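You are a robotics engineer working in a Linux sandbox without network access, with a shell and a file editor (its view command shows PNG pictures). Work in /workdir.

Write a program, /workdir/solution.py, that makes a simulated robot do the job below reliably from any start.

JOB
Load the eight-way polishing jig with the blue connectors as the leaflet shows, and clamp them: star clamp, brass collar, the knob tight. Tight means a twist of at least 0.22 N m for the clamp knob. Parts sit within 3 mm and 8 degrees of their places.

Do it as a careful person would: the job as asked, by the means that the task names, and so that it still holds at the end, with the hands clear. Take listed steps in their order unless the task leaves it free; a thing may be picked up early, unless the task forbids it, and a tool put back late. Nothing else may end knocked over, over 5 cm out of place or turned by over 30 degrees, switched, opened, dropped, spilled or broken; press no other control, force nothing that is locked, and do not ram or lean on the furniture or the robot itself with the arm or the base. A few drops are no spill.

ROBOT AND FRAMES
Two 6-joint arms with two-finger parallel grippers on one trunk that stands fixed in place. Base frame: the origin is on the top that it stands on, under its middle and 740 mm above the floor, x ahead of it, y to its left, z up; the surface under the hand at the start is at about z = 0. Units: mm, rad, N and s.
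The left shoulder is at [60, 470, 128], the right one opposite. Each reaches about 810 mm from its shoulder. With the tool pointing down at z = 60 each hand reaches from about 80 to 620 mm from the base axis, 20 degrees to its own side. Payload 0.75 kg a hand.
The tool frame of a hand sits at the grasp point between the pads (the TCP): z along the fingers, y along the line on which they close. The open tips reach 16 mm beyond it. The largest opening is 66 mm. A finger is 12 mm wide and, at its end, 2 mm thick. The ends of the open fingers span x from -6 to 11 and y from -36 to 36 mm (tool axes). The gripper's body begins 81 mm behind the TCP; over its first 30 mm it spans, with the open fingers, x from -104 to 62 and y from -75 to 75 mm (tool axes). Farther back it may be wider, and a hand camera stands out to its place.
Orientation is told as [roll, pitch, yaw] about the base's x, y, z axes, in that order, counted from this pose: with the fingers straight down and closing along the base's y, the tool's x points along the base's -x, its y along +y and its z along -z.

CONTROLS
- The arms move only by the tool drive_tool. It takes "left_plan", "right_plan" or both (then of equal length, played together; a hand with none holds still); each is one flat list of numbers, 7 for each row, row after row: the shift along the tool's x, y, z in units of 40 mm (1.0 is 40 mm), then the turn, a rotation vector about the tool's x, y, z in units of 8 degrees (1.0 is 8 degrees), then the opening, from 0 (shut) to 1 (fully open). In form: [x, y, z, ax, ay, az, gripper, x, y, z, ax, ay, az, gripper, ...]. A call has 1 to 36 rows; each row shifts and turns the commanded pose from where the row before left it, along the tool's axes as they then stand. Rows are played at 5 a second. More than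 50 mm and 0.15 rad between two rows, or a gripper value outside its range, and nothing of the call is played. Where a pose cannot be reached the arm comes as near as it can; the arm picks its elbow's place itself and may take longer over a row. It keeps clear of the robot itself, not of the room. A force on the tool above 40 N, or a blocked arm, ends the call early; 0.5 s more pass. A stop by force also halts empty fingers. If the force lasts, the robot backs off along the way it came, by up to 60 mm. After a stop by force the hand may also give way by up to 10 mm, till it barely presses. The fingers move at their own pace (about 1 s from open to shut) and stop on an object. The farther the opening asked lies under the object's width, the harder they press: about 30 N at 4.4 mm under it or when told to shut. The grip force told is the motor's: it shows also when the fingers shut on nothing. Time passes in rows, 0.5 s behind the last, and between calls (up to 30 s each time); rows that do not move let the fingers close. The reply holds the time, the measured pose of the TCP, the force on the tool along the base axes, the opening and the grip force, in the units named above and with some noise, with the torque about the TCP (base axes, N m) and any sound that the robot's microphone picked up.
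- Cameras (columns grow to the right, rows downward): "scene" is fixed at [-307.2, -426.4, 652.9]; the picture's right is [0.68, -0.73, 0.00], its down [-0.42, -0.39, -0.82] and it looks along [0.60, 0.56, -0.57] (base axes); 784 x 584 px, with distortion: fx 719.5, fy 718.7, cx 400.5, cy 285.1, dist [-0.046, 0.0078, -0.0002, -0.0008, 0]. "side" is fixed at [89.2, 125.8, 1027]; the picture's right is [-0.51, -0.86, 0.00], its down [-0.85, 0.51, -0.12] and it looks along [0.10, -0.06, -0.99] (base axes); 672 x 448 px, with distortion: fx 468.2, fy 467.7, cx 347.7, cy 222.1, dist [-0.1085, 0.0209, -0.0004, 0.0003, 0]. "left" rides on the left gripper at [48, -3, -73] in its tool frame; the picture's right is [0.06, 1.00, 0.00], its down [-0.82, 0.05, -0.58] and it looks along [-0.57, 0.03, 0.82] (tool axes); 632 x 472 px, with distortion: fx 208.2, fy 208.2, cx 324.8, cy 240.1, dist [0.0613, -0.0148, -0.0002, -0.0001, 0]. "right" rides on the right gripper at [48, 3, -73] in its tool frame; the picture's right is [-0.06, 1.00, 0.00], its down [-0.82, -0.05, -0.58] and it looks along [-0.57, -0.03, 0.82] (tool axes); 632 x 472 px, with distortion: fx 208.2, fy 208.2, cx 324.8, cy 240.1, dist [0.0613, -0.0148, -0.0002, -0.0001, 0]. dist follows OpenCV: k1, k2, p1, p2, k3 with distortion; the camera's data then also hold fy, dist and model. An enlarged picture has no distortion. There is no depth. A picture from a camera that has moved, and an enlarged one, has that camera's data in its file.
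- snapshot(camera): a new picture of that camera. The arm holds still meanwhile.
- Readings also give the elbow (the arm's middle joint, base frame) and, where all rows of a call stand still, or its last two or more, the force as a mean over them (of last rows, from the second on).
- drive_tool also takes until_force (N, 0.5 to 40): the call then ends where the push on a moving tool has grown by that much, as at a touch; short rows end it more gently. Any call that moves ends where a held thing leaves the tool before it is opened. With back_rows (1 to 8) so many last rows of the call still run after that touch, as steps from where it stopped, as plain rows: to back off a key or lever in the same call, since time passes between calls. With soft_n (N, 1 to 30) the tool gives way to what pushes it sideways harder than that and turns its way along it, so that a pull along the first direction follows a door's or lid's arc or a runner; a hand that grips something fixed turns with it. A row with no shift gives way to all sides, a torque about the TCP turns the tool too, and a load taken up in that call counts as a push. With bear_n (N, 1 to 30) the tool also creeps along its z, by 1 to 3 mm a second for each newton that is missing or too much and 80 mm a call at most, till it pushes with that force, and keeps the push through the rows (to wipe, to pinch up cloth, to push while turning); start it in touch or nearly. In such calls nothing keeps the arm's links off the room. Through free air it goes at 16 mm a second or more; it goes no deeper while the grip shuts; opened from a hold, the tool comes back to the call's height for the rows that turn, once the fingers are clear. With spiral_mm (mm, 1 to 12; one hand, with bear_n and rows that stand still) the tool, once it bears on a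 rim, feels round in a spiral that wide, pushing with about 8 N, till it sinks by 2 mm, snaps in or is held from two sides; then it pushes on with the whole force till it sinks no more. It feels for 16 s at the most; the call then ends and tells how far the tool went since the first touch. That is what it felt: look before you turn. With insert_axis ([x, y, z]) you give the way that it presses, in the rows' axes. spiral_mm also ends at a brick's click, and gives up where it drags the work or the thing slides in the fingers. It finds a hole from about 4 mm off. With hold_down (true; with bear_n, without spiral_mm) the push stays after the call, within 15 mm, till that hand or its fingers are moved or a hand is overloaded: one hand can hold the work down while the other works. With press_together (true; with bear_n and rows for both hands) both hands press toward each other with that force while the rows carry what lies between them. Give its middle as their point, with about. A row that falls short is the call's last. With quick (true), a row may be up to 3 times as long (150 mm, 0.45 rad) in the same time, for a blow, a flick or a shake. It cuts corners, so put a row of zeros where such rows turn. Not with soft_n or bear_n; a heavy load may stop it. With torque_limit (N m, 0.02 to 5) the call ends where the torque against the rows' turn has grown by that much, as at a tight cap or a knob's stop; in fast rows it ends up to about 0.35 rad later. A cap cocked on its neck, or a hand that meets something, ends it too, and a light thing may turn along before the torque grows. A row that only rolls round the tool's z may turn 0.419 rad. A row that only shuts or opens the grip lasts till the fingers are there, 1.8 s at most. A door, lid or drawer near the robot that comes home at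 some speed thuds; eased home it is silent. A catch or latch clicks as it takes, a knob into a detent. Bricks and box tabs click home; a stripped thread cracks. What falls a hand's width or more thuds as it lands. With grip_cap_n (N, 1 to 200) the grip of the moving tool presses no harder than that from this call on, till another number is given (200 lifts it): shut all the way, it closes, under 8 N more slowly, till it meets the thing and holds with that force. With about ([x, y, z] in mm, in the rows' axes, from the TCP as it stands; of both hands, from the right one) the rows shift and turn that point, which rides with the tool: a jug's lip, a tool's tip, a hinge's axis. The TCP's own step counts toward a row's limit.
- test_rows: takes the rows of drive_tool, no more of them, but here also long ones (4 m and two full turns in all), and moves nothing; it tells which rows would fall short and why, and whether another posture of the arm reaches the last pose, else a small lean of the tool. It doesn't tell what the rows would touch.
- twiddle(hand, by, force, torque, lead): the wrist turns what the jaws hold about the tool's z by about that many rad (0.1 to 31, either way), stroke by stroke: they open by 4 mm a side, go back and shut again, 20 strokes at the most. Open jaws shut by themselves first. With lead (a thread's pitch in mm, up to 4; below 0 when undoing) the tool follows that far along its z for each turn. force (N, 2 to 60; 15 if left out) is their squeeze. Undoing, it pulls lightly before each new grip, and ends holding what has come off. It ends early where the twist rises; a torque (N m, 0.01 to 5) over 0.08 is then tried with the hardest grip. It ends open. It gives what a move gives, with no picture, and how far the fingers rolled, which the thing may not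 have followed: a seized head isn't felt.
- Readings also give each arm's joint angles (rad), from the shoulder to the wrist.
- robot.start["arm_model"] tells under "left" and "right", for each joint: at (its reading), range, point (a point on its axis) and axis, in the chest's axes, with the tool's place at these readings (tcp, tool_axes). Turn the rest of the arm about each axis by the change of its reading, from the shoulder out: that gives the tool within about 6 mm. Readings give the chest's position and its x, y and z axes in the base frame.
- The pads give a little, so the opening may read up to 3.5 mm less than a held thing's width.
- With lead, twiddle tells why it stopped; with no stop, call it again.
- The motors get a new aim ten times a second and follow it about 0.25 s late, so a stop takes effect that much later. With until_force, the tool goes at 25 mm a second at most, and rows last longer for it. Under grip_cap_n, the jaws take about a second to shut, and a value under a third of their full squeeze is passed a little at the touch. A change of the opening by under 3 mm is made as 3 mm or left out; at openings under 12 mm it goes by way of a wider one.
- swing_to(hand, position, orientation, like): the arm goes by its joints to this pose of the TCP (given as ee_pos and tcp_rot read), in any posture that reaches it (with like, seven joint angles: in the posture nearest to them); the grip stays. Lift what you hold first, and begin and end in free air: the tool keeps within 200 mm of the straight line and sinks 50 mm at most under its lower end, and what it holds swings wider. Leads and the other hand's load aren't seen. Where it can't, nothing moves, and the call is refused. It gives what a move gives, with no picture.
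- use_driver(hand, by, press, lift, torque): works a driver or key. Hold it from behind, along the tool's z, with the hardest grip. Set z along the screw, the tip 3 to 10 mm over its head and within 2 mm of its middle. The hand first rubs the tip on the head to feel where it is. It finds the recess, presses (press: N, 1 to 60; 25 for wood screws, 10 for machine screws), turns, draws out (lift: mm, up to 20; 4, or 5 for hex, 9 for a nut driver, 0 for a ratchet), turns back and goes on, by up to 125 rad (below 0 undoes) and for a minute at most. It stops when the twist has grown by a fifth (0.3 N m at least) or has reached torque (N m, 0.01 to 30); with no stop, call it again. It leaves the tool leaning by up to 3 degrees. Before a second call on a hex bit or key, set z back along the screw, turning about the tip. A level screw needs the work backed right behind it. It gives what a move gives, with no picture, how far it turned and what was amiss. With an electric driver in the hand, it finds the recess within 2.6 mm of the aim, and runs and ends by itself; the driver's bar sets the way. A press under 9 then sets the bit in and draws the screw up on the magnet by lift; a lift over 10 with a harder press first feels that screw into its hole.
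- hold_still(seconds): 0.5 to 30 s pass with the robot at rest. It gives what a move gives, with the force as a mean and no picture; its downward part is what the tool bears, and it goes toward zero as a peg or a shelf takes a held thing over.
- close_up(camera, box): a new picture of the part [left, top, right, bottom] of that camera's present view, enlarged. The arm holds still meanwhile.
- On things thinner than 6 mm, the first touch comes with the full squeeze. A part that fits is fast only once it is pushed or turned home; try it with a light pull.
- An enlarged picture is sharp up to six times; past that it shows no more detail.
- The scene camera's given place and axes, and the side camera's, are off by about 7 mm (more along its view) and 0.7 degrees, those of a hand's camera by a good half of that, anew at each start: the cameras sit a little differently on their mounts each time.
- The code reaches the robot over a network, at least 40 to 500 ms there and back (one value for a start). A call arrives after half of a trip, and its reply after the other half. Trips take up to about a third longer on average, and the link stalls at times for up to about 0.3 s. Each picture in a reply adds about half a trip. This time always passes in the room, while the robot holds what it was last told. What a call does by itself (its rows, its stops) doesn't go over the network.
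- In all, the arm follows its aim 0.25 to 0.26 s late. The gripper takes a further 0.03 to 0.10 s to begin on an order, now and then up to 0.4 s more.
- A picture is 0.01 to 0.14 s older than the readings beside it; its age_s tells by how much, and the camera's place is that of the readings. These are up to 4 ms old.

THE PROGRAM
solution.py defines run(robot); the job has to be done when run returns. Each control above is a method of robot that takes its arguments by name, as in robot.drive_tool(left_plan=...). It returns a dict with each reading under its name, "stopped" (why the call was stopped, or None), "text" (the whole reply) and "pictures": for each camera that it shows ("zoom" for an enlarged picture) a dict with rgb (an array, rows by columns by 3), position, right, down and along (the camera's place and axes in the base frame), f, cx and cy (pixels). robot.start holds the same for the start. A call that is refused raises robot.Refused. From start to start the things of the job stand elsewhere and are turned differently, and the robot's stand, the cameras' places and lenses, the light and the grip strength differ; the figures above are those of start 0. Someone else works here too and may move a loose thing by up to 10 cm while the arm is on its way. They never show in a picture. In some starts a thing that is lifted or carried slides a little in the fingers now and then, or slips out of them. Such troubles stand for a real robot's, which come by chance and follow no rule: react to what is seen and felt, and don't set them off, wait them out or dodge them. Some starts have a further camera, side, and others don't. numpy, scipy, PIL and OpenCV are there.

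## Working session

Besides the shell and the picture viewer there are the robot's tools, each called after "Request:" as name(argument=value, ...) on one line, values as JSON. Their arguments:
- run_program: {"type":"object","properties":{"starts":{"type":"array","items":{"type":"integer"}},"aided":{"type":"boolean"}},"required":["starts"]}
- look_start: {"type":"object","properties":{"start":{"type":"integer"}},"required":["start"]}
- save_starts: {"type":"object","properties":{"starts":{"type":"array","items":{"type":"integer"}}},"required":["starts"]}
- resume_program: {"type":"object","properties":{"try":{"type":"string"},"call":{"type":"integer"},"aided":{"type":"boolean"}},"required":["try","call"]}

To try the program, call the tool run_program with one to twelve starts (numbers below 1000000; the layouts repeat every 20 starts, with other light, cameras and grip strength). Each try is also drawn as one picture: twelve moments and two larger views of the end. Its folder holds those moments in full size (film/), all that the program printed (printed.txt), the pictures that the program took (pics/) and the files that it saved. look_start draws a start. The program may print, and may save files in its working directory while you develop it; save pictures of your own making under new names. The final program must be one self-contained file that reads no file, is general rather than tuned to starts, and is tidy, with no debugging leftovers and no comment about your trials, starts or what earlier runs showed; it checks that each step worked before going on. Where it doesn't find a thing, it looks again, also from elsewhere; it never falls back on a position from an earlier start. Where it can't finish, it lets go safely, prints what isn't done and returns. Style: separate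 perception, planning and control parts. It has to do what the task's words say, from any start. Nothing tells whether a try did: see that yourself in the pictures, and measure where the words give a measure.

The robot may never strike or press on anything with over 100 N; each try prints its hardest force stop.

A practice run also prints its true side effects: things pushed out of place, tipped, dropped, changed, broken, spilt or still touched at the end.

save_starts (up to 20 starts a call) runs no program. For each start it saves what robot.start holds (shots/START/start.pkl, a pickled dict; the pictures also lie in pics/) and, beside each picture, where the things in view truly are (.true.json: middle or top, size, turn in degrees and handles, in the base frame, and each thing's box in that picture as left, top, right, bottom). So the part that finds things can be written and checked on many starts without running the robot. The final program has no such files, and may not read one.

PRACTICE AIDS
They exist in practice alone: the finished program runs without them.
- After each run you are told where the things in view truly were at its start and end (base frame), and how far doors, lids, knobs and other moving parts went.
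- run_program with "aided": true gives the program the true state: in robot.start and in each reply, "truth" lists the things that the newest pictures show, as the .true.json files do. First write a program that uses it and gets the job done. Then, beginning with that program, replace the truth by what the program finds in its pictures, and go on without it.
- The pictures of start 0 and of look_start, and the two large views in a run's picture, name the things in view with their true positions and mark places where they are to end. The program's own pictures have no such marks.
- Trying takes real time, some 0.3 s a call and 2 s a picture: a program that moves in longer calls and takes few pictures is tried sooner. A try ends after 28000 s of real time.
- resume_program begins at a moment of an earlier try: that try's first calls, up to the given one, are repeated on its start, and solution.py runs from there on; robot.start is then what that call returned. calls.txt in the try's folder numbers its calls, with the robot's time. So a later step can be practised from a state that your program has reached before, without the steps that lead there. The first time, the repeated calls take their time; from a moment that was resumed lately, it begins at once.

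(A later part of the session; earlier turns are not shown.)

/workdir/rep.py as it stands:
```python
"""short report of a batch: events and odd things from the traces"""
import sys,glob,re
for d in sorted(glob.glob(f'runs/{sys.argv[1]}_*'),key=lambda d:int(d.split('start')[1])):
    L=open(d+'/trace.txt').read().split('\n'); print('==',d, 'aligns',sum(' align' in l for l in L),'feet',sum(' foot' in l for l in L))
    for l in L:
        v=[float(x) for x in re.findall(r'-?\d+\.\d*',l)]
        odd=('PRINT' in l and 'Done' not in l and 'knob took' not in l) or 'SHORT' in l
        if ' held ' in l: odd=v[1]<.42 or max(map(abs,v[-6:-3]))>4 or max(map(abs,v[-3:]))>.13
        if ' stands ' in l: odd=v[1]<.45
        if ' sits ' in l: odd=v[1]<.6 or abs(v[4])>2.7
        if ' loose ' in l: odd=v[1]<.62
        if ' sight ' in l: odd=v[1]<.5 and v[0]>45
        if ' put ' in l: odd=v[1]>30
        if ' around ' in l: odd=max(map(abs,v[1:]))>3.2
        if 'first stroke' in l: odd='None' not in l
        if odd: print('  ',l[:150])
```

```bash
cd /workdir && python3 rep.py 028 | head -150
```

```text
== runs/028_start80 aligns 77 feet 13
   440.1 #293 loose star clamp False 0.00 0 [344.62 326.35  -0.45  -0.    -0.     0.43]
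   440.1 #293 PRINT Setback: the star clamp is no longer where it was
== runs/028_start82 aligns 71 feet 14
== runs/028_start84 aligns 95 feet 17
== runs/028_start85 aligns 103 feet 21
   842.1 #441 loose clamp knob False 0.00 0 [165.17  24.     1.21   0.    -0.    -0.18]
   842.1 #441 PRINT Setback: the clamp knob is no longer where it was
== runs/028_start86 aligns 70 feet 18
   485.8 #322 loose brass collar False 0.10 6 [ 105.61 -129.63    1.64   -0.      0.     -0.  ]
   485.8 #322 PRINT Setback: the brass collar is no longer where it was
== runs/028_start87 aligns 98 feet 17
== runs/028_start90 aligns 82 feet 26
   541.1 #340 PRINT Setback: the star clamp sticks 27 mm over its place
== runs/028_start93 aligns 73 feet 16
== runs/028_start95 aligns 93 feet 20
== runs/028_start96 aligns 92 feet 31
   634.4 #359 PRINT Setback: the star clamp sticks 26 mm over its place
== runs/028_start98 aligns 74 feet 25
   521.6 #345 loose brass collar False 0.00 0 [362.73 186.02  -1.07   0.    -0.    -0.  ]
   521.6 #345 PRINT Setback: the brass collar is no longer where it was
   653.8 #421 held clamp knob 0.41 74 [-1.41 -0.18 -0.72 -0.02  0.01 -0.12]
== runs/028_start99 aligns 74 feet 16
```

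```bash
cd /workdir && wc -l src/*.py && cat src/70_job.py
```

```text
  148 src/10_geometry.py
  128 src/20_parts.py
   63 src/30_view.py
  138 src/32_fit.py
   89 src/34_top.py
  143 src/36_eye.py
   98 src/50_kin.py
   62 src/52_calib.py
  198 src/54_plan.py
  154 src/60_arm.py
  344 src/62_hand.py
  269 src/70_job.py
 1834 total


# ======================================================================================
# The job
# ======================================================================================

SURVEY = [(320, 240, 22 * DEG), (300, 240, 0.0), (215, 240, 0.0), (130, 240, 0.0)]
SECOND_SURVEY = [(300, 130, 22 * DEG), (260, 130, 0.0), (175, 130, 0.0), (175, 330, -12 * DEG), (260, 380, 0.0),
                 (300, 380, 22 * DEG)]


class GiveUp(Exception):
    """The job cannot be finished."""


class Job:
    def __init__(self, robot):
        self.robot = robot
        chest = pose(robot.start["chest position"], np.array(robot.start["chest axes"]).T)
        calibration = Calibration({name: Kinematics(robot.start["arm_model"][name], chest) for name in ("right", "left")})
        self.bench = Bench(calibration)
        self.hands = {name: Hand(robot, name, self.bench) for name in calibration.arms}
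        self.at_work, self.target = "right", None
        self.steps = [("finding the things", self.survey), ("loading the connectors", self.load_connectors),
                      ("putting on the star clamp", self.stack, STAR), ("putting on the collar", self.stack, COLLAR),
                      ("screwing the knob tight", self.clamp)]

    def hand(self, name):
        """This hand, with the other one out of its way."""
        for other in self.hands.values():
            if other.name != name:
                other.park()
        self.at_work = name
        return self.hands[name]

    def working(self):
        return self.hands[self.at_work]

    # ---------------------------------------------------------------- finding things

    def look_round(self, places):
        shots = []
        for name in self.hands:
            hand = self.hand(name)
            hand.arm.opening = FULL_OPENING
            for x, y, lean in places:
                hand.go(flat_pose(x, y * hand.side + 20) @ grip_pose(285, np.pi, lean))
                if hand.eye.mount_support < 0.95:
                    hand.eye.find_mount()
                shots.append(hand.eye.shoot())
            places = places[::-1]
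        return shots

    @staticmethod
    def candidates(shots, top_views, kind, swing=0.01):
        """Where the shots show things of this kind: (score, place, shot), the clearest first."""
        spots = sorted(((score, k, place) for k, top in enumerate(top_views) for score, place in top.spots(kind)),
                       key=lambda spot: -spot[0])
        fits = [(score, shots[k].identify(kind, place, swing=swing), shots[k]) for score, k, place in spots[:8] if score > 0.4]
        found = [(score * fit.support, flat_pose(*fit.T[:2, 3], 0, yaw_of(fit.T)), shot) for score, fit, shot in fits]
        trace("candidates", kind.name, [(round(float(f[0]), 2), f[1][:2, 3].round().tolist()) for f in sorted(found, key=lambda f: -f[0])[:4]])
        return sorted((candidate for candidate in found if candidate[0] > 0.38), key=lambda candidate: -candidate[0])

    def find_fixtures(self, shots):
        bench = self.bench
        if "jig" not in bench.fixtures:
            found = self.candidates(shots, [shot.top_view() for shot in shots], JIG, swing=0.04)
            if not found:
                return
            _, place, first = found[0]
            bench.add_fixture("jig", JIG, flat_pose(*place[:2, 3], 0, wrap(yaw_of(place), JIG.period)),
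                              [socket_pose(index) for index in range(8)])
            for shot in sorted(shots, key=lambda shot: shot is not first):
                shot.sight("jig", JIG, reach=0.15)
        for _, place, shot in self.candidates(shots, [shot.top_view() for shot in shots], RACK):
            known = [norm((bench.calibration.place(name) - place)[:2, 3]) < 100 for name in bench.fixtures]
            contents = [shot.content(place @ slot_pose(index)) for index in range(5)]
            if not any(known) and "blue" in contents:
                name = f"rack {len(bench.fixtures)}"
                bench.add_fixture(name, RACK, flat_pose(*place[:2, 3], 0, wrap(yaw_of(place), RACK.period)),
                                  [slot_pose(index) for index in range(5)])
                for holder in bench.holders[-5:]:
                    holder.content = "other"
                shot.sight(name, RACK, bench.load(name), 0.05)

    def inspect(self, hand, name, facing):
        """Looks at a fixture from close above; returns what its holders seem to hold."""
        hand.arm.opening = FULL_OPENING
        hand.go(self.bench.calibration.place(name) @ grip_pose(135, facing) @ pose([-15, 0, 0]))
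        frame, shot = hand.see_fixture(name, 0.08), hand.eye.shoot()
        contents = {holder: shot.content(frame @ holder.T) for holder in self.bench.holders if holder.fixture == name}
        trace("contents", name, list(contents.values()))
        return contents

    def take_stock(self, rack):
        side = (self.bench.calibration.place(rack) - self.bench.calibration.place("jig"))[1, 3]
        for slot, content in self.inspect(self.hand("left" if side > 0 else "right"), rack, np.pi).items():
            slot.content = content

    def survey(self):
        bench, shots = self.bench, []
        for places in (SURVEY, SECOND_SURVEY):
            shots += self.look_round(places)
            self.find_fixtures(shots)
            if len(bench.fixtures) >= 3:
                break
        if "jig" not in bench.fixtures:
            raise GiveUp("the jig is not found")
        for name in ("left", "right"):
            hand = self.hand(name)
            for facing in (135 * DEG, 45 * DEG):
                self.inspect(hand, "jig", facing * hand.side)
            for fixture, kind in bench.fixtures.items():
                if kind is RACK and (bench.calibration.place(fixture) - bench.calibration.place("jig"))[1, 3] * hand.side > 0:
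                    self.take_stock(fixture)
        top_views = [shot.top_view() for shot in shots]
        for kind in SEATS:
            found = self.candidates(shots, top_views, kind)
            if found:
                bench.loose[kind] = found[0][1]
        bench.note_unknown(top_views)

    def find_loose(self, kind):
        """Looks for a loose part around where it was last, then all over the table."""
        bench = self.bench
        if kind in bench.missing:
            x, y = bench.missing.pop(kind)[:2, 3]
            hand = self.hand("left" if y > 0 else "right")
            hand.arm.opening = FULL_OPENING
            shots = []
            for ahead in (15, 100, -70):
                hand.go(flat_pose(np.clip(x + ahead, 130, 320), np.clip(y, -330, 400)) @ grip_pose(285, np.pi, 22 * DEG * (x + ahead > 370)))
                shots.append(hand.eye.shoot())
                found = self.candidates(shots, [shot.top_view() for shot in shots], kind)
                if found and (found[0][0] > 0.55 or len(shots) == 3):
                    bench.loose[kind] = found[0][1]
                    return
        for places in (SURVEY, SECOND_SURVEY):
            shots = self.look_round(places)
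            found = self.candidates(shots, [shot.top_view() for shot in shots], kind)
            if found:
                bench.loose[kind] = found[0][1]
                return
        raise GiveUp(f"the {kind.name} is not found")

    # ---------------------------------------------------------------- the steps

    def holding(self):
        return next((hand for hand in self.hands.values() if hand.eye.held), None)

    def load_connector(self):
        """Fills the next socket, or brings a connector nearer to it."""
        if not self.holding():
            plan = plan_connector(self.bench)
            if plan is None:
                raise GiveUp("no blue connector is within reach")
            name, lean, source, self.target = plan
            trace("plan", name, lean / DEG, source.fixture, self.bench.place(source)[:2, 3], self.bench.holders.index(self.target))
            self.hand(name).take_connector(source, lean)
        hand = self.holding()
        hand.put_connector(destination(self.bench, hand.name, inverse(hand.eye.held.T), self.target))

    def post_hands(self):
        """The hands that reach the post from straight above, the better one first."""
        at_post = self.bench.calibration.place("jig") @ grip_pose(POST_TOP + STAR.grip + 8, np.pi)
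        strains = {name: strain(hand.arm.kinematics, at_post) for name, hand in self.hands.items()}
        names = [name for name in sorted(strains, key=strains.get) if strains[name] < UNREACHABLE]
        if not names:
            raise GiveUp("the post is out of reach")
        return names

    def fetch(self, kind):
        """Gets a loose part upright into a hand that reaches the post, by way of the table if need be."""
        bench, post_hands = self.bench, self.post_hands()
        for _ in range(4):
            hand = self.holding()
            if hand and hand.name in post_hands and hand.eye.held.upright:
                return hand
            if hand:
                hand.put_on_table({hand.name, hand.name if hand.name in post_hands else post_hands[0]})
            if kind not in bench.loose:
                self.find_loose(kind)
            obstacles = bench.obstacles(kind)
            costs = {name: table_grips(bench, obstacles, name, kind, bench.loose[kind], kind.width + 20)[0][0]
                     + 15 * (name not in post_hands) for name in self.hands}
            trace("fetch", kind.name, costs, post_hands)
            if min(costs.values()) >= UNREACHABLE:
                raise GiveUp(f"the {kind.name} is out of reach")
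            self.hand(min(costs, key=costs.get)).take_loose(kind)
        raise Setback(f"the {kind.name} does not get upright into a hand")

    def confirm_on_post(self, hand, kind):
        """Looks from two sides, if need be, whether the part sits on the post."""
        for facing in (None, 135 * DEG, 45 * DEG):
            if facing:
                hand.go(self.bench.calibration.place("jig") @ grip_pose(150, facing * hand.side))
            if hand.sits_on_post(kind):
                return True
        return False

    def stack(self, kind):
        if kind not in self.bench.stacked:
            self.fetch(kind).put_on_post()
        if not self.confirm_on_post(self.working(), kind):
            raise GiveUp(f"the {kind.name} does not sit at its place on the post")

    def clamp(self):
        if KNOB not in self.bench.stacked:
            self.fetch(KNOB).start_knob()
        hand = self.holding() or self.hand(self.post_hands()[0])
        twist = hand.tighten_knob()
        if not self.confirm_on_post(hand, KNOB):
            raise GiveUp("the knob is tight but not down on the collar")
        print(f"The knob took a twist of {twist:.2f} N m.")

    def load_connectors(self):
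        for _ in range(30):
            if all(socket.content for socket in self.bench.sockets) and self.persist(self.confirm_sockets):
                return
            self.persist(self.load_connector)
        raise GiveUp("the connectors do not stay in their sockets")

    def confirm_sockets(self):
        """Looks, from several sides if need be, whether a blue connector stands in every socket."""
        hand, doubtful = self.hand(self.post_hands()[0]), self.bench.sockets
        for facing in (135, 45, 180, 90):
            contents = self.inspect(hand, "jig", facing * DEG * hand.side)
            doubtful = [socket for socket in doubtful if contents[socket] != "blue"]
            if not doubtful:
                return True
        for socket in doubtful:
            socket.content = None
        return False

    def persist(self, step, *arguments):
        """Does a step, and after a setback backs off and does it anew."""
        for attempt in range(6):
            try:
                if attempt:
                    self.working().back_off()
                return step(*arguments)
            except (Setback, self.robot.Refused) as trouble:
                print(f"Setback: {trouble}")
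        raise GiveUp("a step failed again and again")

    def do(self):
        while self.steps:
            self.persist(*self.steps[0][1:])
            del self.steps[0]

    def withdraw(self):
        """Sets down what is still held and takes the hands away."""
        for hand in sorted(self.hands.values(), key=lambda hand: hand is not self.working()):
            for step in (hand.back_off, hand.set_aside, hand.park):
                try:
                    if not hand.parked:
                        step()
                except (Setback, self.robot.Refused) as trouble:
                    print(f"Setback: {trouble}")


def run(robot):
    job = Job(robot)
    try:
        job.do()
        print("Done: eight connectors loaded; star clamp, collar and knob on; the knob tight.")
    except (GiveUp, ArithmeticError, ValueError) as reason:
        print(f"Stopped: {reason}. Not done: {'; '.join(step[0] for step in job.steps)}.")
    job.withdraw()
```

```bash
cd /workdir && cat src/62_hand.py
```

```text
# ======================================================================================
# Control: what one hand can do, guided by its camera
# ======================================================================================

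class Hand:
    def __init__(self, robot, name, bench):
        self.name, self.bench = name, bench
        self.arm = Arm(robot, name, bench.calibration)
        self.eye = Eye(self.arm)
        self.side = 1 if name == "left" else -1
        self.parked = False

    # ---------------------------------------------------------------- moving

    def at_cruise(self, tool):
        lowest = [[0, 0, FINGER_TIP]]
        if self.eye.held:
            lowest = np.vstack([lowest] + [apply(self.eye.held.T, solid.corners) for solid in self.eye.held.kind.shape])
        return up(max(CRUISE - apply(tool, lowest)[:, 2].min(), 0)) @ tool

    def go(self, target, exact=False):
        """Goes to a pose by way of a height at which nothing is in the way."""
        self.parked = False
        self.arm.travel(self.at_cruise(self.arm.tool), self.at_cruise(target), target, exact=exact)

    def park(self):
        if not self.parked:
            self.go(flat_pose(260, 480 * self.side) @ grip_pose(205, np.pi))
            self.parked = True

    def align(self, see, goal, tolerance):
        """Moves the tool to the pose `goal` in the frame that `see` finds, and returns that frame."""
        point = self.eye.held.T[:3, 3] if self.eye.held else [0, 0, FINGER_TIP]
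        for tries, allowed in enumerate((1, 1, 1, 1.2, 1.5, 2, 2.5), 1):
            frame = see()
            target, tool = frame @ goal, self.arm.tool
            miss = apply(target, point) - apply(tool, point)
            error = max(norm(miss[:2]) / tolerance, norm(turn_of(tool[:3, :3].T @ target[:3, :3])) / (1.3 * DEG), abs(miss[2]) / 6)
            trace("align", miss, turn_of(tool[:3, :3].T @ target[:3, :3]) / DEG)
            if error < allowed:
                return frame
            self.arm.settle(target, 1 / min(tries, 3))
        raise Setback(f"the {self.name} hand does not come to rest at its place")

    # ---------------------------------------------------------------- seeing

    def see_fixture(self, name, reach=0.04):
        for width in (reach, 0.15):
            frame = self.eye.shoot().sight(name, self.bench.fixtures[name], self.bench.load(name), width)
            if frame is not None:
                return frame
        raise Setback(f"the {name} is not seen")

    def see_loose(self, kind, roughly=False):
        guess, slack = self.bench.loose[kind], 8 if roughly else 3
        shot = self.eye.shoot_at(guess[:3, 3], kind.radius + 25) if roughly else self.eye.shoot()
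        fit = shot.identify(kind, guess, roughly, slack=(slack, slack, 1.2))
        trace("loose", kind.name, roughly, fit.support, fit.count, six_of(fit.T))
        if fit.support < 0.4:
            self.bench.missing[kind] = self.bench.loose.pop(kind)
            raise Setback(f"the {kind.name} is no longer where it was")
        self.bench.loose[kind] = flat_pose(*fit.T[:3, 3], yaw_of(fit.T))
        return self.bench.loose[kind]

    def stands_in(self, holder, frame):
        shot = self.eye.shoot_at(apply(frame @ holder.T, [0, 0, 25]), 45)
        others = [Solid(apply(inverse(holder.T), solid.corners))
                  for solid in self.bench.fixtures[holder.fixture].shape + self.bench.load(holder.fixture, holder)]
        fit = shot.confirm(CONNECTOR, frame @ holder.T, doubt_of([1, 1.2, 0.5], 0.02), others)
        trace("stands", fit.support, fit.count, fit.T[:3, 3], turn_of(fit.T[:3, :3]) / DEG, shot.content(frame @ holder.T))
        return fit.support > 0.3

    def sits_on_post(self, kind):
        """Whether the part is seen at its place on the post."""
        seat = self.see_fixture("jig") @ up(SEATS[kind])
        post = [Solid(drum(4, kind.height, max(POST_TOP - SEATS[kind], kind.height + 0.1), count=12))]
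        fit = self.eye.shoot_at(seat[:3, 3], kind.radius + 15).identify(kind, seat, kind is KNOB, 0.003, (0.7, 0.7, 3), post)
        offset = six_of(inverse(seat) @ fit.T)
        trace("sits", kind.name, fit.support, fit.count, offset[:3], offset[3:] / DEG)
        return fit.support > 0.4 and abs(offset[2]) < 4

    def check_hold(self, look=True):
        held = self.eye.held
        if self.arm.width < held.kind.width - 5:
            self.eye.held = None
            self.bench.missing[held.kind] = self.arm.tool @ held.T
            raise Setback(f"the {held.kind.name} is not in the {self.name} hand")
        if look and not self.eye.see_held():
            raise Setback(f"the {held.kind.name} is not seen in the {self.name} hand")

    # ---------------------------------------------------------------- taking and letting go

    def check_around(self, kind, place, grip):
        """Makes sure that the open fingers have got down around the part."""
        miss = apply(inverse(place), apply(self.arm.tool @ inverse(grip), [0, 0, 0]))
        trace("around", kind.name, miss)
        if np.abs(miss).max() > 4.5:
            raise Setback(f"the {self.name} hand did not get down around the {kind.name}")

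    def close_on(self, kind, place):
        T = inverse(self.arm.tool) @ place
        T[1, 3] = 0
        self.eye.held = Held(kind, T)
        self.arm.grip(0)
        self.arm.lift(28)
        self.check_hold()

    def let_go(self, opening, rise):
        self.arm.relax()
        self.eye.held = None
        self.arm.grip(opening)
        self.arm.lift(rise)

    def back_off(self):
        """Takes the strain off the arm and rises clear. A part stays in the hand unless it is fast on the post."""
        arm, held = self.arm, self.eye.held
        arm.relax()
        if held and held.kind not in self.bench.stacked and arm.width < held.kind.width - 5:
            self.bench.missing[held.kind], self.eye.held = arm.tool @ held.T, None
        elif held and held.kind in self.bench.stacked:
            self.eye.held = None
        if not self.eye.held:
            arm.grip(min(max(arm.opening, arm.width + 8), FULL_OPENING))
        rise = (self.at_cruise(arm.tool) - arm.tool)[2, 3]
        if rise > 10:
            arm.lift(rise)

    def take_connector(self, holder, lean):
        grip = grip_pose(CONNECTOR.grip, 0, lean)
        T = holder_grip(self.bench, self.bench.obstacles(), self.name, holder, grip)[1]

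        def see():
            return self.see_fixture(holder.fixture) @ T

        self.arm.opening = 17
        self.go(self.bench.calibration.place(holder.fixture) @ T @ up(50) @ grip, exact=True)
        place = self.align(see, up(50) @ grip, 1.5)
        if self.eye.shoot().content(place) != "blue":
            holder.content = None
            self.bench.missing[CONNECTOR] = place
            raise Setback("a blue connector is no longer in its slot")
        self.arm.lower(place @ up(16) @ grip, 6)
        self.arm.lower(self.align(see, up(16) @ grip, 1.0) @ grip)
        place = see()
        self.check_around(CONNECTOR, place, grip)
        holder.content = None
        self.close_on(CONNECTOR, place)

    def choose_grip(self, kind, opening):
        place = self.bench.loose[kind]
        for cost, grip in table_grips(self.bench, self.bench.obstacles(kind), self.name, kind, place, opening)[:20]:
            if cost < UNREACHABLE and self.arm.can_reach(place @ grip):
                trace("grip", kind.name, cost, yaw_of(place @ grip) / DEG, np.arcsin(grip[2, 0]) / DEG)
                return grip
        raise Setback(f"the {self.name} hand finds no grip on the {kind.name}")

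    def take_loose(self, kind):
        bench, opening = self.bench, kind.width + 20
        self.arm.opening = FULL_OPENING
        self.go(bench.loose[kind] @ up(90) @ self.choose_grip(kind, opening))
        place = self.see_loose(kind, roughly=True)
        grip = self.choose_grip(kind, opening)
        hover = up(kind.height + 16 - kind.grip) @ grip
        self.arm.opening = opening
        self.arm.travel(place @ up(90) @ grip, place @ hover, exact=True)
        self.arm.lower(self.align(lambda: self.see_loose(kind), hover, 1.2) @ grip)
        place = self.see_loose(kind)
        self.check_around(kind, place, grip)
        del bench.loose[kind]
        self.close_on(kind, place)

    # ---------------------------------------------------------------- setting parts in

    def bring_over(self, see, expected, high, low, tolerance):
        """Brings the held part from high up to just over the place that `see` finds, however it slides in the fingers."""
        held = self.eye.held
        self.go(expected @ up(high) @ inverse(held.T), exact=True)
        self.check_hold()
        place = self.align(see, up(high) @ inverse(held.T), 2.0)
        self.arm.lower(place @ up(low) @ inverse(held.T), 6)
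        for _ in range(3):
            before = held.T
            self.align(see, up(low) @ inverse(before), tolerance)
            self.check_hold()
            slide = six_of(inverse(before) @ held.T)
            if norm(slide[:2]) < 1.5 * tolerance and norm(slide[3:]) < 4 * DEG:
                held.T = before @ nudge(slide / 2)
                return
        raise Setback(f"the {held.kind.name} keeps sliding in the fingers")

    def height_over(self, place):
        self.check_hold(look=False)
        offset = six_of(inverse(place) @ self.arm.tool @ self.eye.held.T)
        trace("foot", offset[:3], offset[3:] / DEG, self.arm.reading("force"))
        return offset[2]

    def sink(self, see, height):
        """Lets the held part down by about this height until it sits. Where it is caught, the hand presses a little
        harder, and then feels round."""
        remedies = [{"force": 8}, {"spiral_mm": 4}]
        stuck = False
        while height > (3.5 if remedies else 5.5):
            if not stuck:
                self.arm.press(int(np.clip(height / 2.4 + 6, 6, 34)))
            elif remedies:
                self.arm.press(4, **remedies.pop(0))
            else:
                raise Setback(f"the {self.eye.held.kind.name} sticks {height:.0f} mm over its place")
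            before, height = height, self.height_over(see())
            stuck = before - height < 2

    def put_connector(self, holder):
        bench = self.bench
        cost, T = holder_grip(bench, bench.obstacles(), self.name, holder, inverse(self.eye.held.T))
        trace("put", cost)

        def see():
            return self.see_fixture(holder.fixture) @ T

        self.bring_over(see, bench.calibration.place(holder.fixture) @ T, 50, 14, 1.0)
        self.sink(see, 14)
        holder.content = "blue"
        self.let_go(13, 45)
        if not self.stands_in(holder, self.see_fixture(holder.fixture)):
            holder.content = None
            bench.missing[CONNECTOR] = bench.place(holder)
            raise Setback("a connector does not stand in its place")

    def put_on_table(self, hands):
        """Sets the held part down where these hands can reach it."""
        bench, held = self.bench, self.eye.held
        obstacles, opening = bench.obstacles(), held.kind.width + 14
        points, options = hand_points(opening), []
        for rank, spot in enumerate(free_spots(bench, obstacles, hands, held.kind, self.arm.tool)):
            retake = max(table_grips(bench, obstacles, hand, held.kind, spot, opening)[0][0] for hand in hands)
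            for yaw in np.arange(0, 6.28, 30 * DEG):
                place = spot @ flat_pose(0, 0, 0, yaw)
                tool = place @ inverse(held.T)
                cost = strain(self.arm.kinematics, tool) + obstacles.intrusion(apply(up(3) @ tool, points))
                options.append((cost + retake + 0.3 * rank, place))
        cost, place = min(options, key=lambda option: option[0], default=(UNREACHABLE, None))
        if cost >= UNREACHABLE:
            raise Setback(f"there is no free place for the {held.kind.name}")
        self.go(place @ up(35) @ inverse(held.T))
        self.check_hold()
        self.arm.travel(place @ up(14) @ inverse(held.T), exact=True)
        self.arm.press(14)
        self.check_hold(look=False)
        place = self.arm.tool @ held.T
        trace("set down", place[:3, 3])
        if place[2, 3] > 8:
            bench.unknown = np.maximum(bench.unknown, bench.relief([(held.kind.shape, place)], 15))
            raise Setback(f"the place for the {held.kind.name} is not free")
        self.let_go(opening, held.kind.height + 20)
        bench.loose[held.kind] = flat_pose(*place[:2, 3], 0, yaw_of(place))

    def set_aside(self):
        if self.eye.held:
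            self.put_on_table({self.name})

    def set_on_post(self, height, joint=0.0):
        """Lets the held part down on the post to this height, with the last joint near this angle."""
        bench, held = self.bench, self.eye.held
        jig, step = bench.calibration.place("jig"), STAR.period if held.kind is STAR else 5 * DEG

        def awkwardness(yaw):
            q = self.arm.kinematics.posture(jig @ flat_pose(0, 0, POST_TOP, yaw) @ inverse(held.T))
            return UNREACHABLE if q is None else abs(q[5] - joint)

        seat = flat_pose(0, 0, height, min(np.arange(0, 6.28, step), key=awkwardness))

        def see():
            return self.see_fixture("jig") @ seat

        self.bring_over(see, jig @ seat, POST_TOP + 26 - height, POST_TOP + 6 - height, 0.9)
        self.sink(see, POST_TOP + 6 - height)
        bench.stacked.append(held.kind)

    def put_on_post(self):
        kind = self.eye.held.kind
        self.set_on_post(SEATS[kind])
        self.let_go(kind.width + 15, POST_TOP + 20 - SEATS[kind])

    # ---------------------------------------------------------------- the knob

    def start_knob(self):
        """Sets the knob on the thread and gives it its first turn."""
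        self.set_on_post(POST_TOP, -STROKE / 2 * self.arm.kinematics.clockwise)
        self.arm.roll(STROKE, 0.15, torque_limit=0.2)
        trace("first stroke", self.arm.reply["stopped"], self.arm.twist, self.arm.reading("force"))
        self.arm.relax()

    def knob_grip(self, jig):
        """The tool's pose on the knob, as it is turned now."""
        return jig @ grip_pose(SEATS[KNOB] + KNOB.grip + 1, yaw_of(inverse(jig) @ self.arm.tool), 0, 0)

    def reach_for_knob(self):
        self.arm.opening = KNOB.width + 13
        jig = self.bench.calibration.place("jig")
        self.go(jig @ grip_pose(CRUISE + 5, np.pi, 0, 0), exact=True)
        grip = inverse(jig) @ self.knob_grip(jig)
        self.arm.lower(self.align(lambda: self.see_fixture("jig"), up(30) @ grip, 1.5) @ grip)

    def new_grip(self):
        """Lets go of the knob, turns back and takes it anew, centred on the post."""
        arm = self.arm
        arm.grip(KNOB.width + 13)
        self.eye.held = None
        arm.roll(-STROKE / 2 - arm.aim[5] * arm.kinematics.clockwise, 0.4, 1)
        for _ in range(3):
            target = self.knob_grip(self.see_fixture("jig"))
            miss = (target - arm.tool)[:3, 3]
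            trace("regrip", miss, turn_of(arm.tool[:3, :3].T @ target[:3, :3]) / DEG)
            if norm(miss[:2]) < 1.5 and abs(miss[2]) < 3:
                break
            arm.settle(target)
        arm.grip(0)
        if abs(arm.width - KNOB.width) > 3:
            raise Setback("the knob is not between the fingers")

    def tighten_knob(self):
        """Turns the knob down, stroke by stroke, until it takes the twist, and lets go; returns the twist reached."""
        arm, friction = self.arm, []
        if not self.eye.held:
            self.reach_for_knob()
        for _ in range(12):
            self.new_grip()
            arm.roll(0.15, 0.15, 1)
            if arm.roll(STROKE - 0.15, 0.18, torque_limit=0.15):
                friction.append(arm.twist)
                trace("stroke", friction[-1], arm.reading("force"))
                continue
            trace("stroke ended", arm.reply["stopped"], arm.joints[5])
            twists = []
            while len(twists) < 25 and arm.aim[5] * arm.kinematics.clockwise < STROKE / 2 + 0.3:
                arm.roll(0.04, 0.04, 2)
                twists.append(arm.twist - (np.median(friction) if friction else 0.08))
                trace("twist", twists[-1], arm.twist, arm.joints[5])
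                if len(twists) > 2 and np.mean(twists[-3:]) > KNOB_TWIST:
                    self.let_go(KNOB.width + 15, 45)
                    return np.mean(twists[-3:])
        raise Setback("the knob does not get tight")
```

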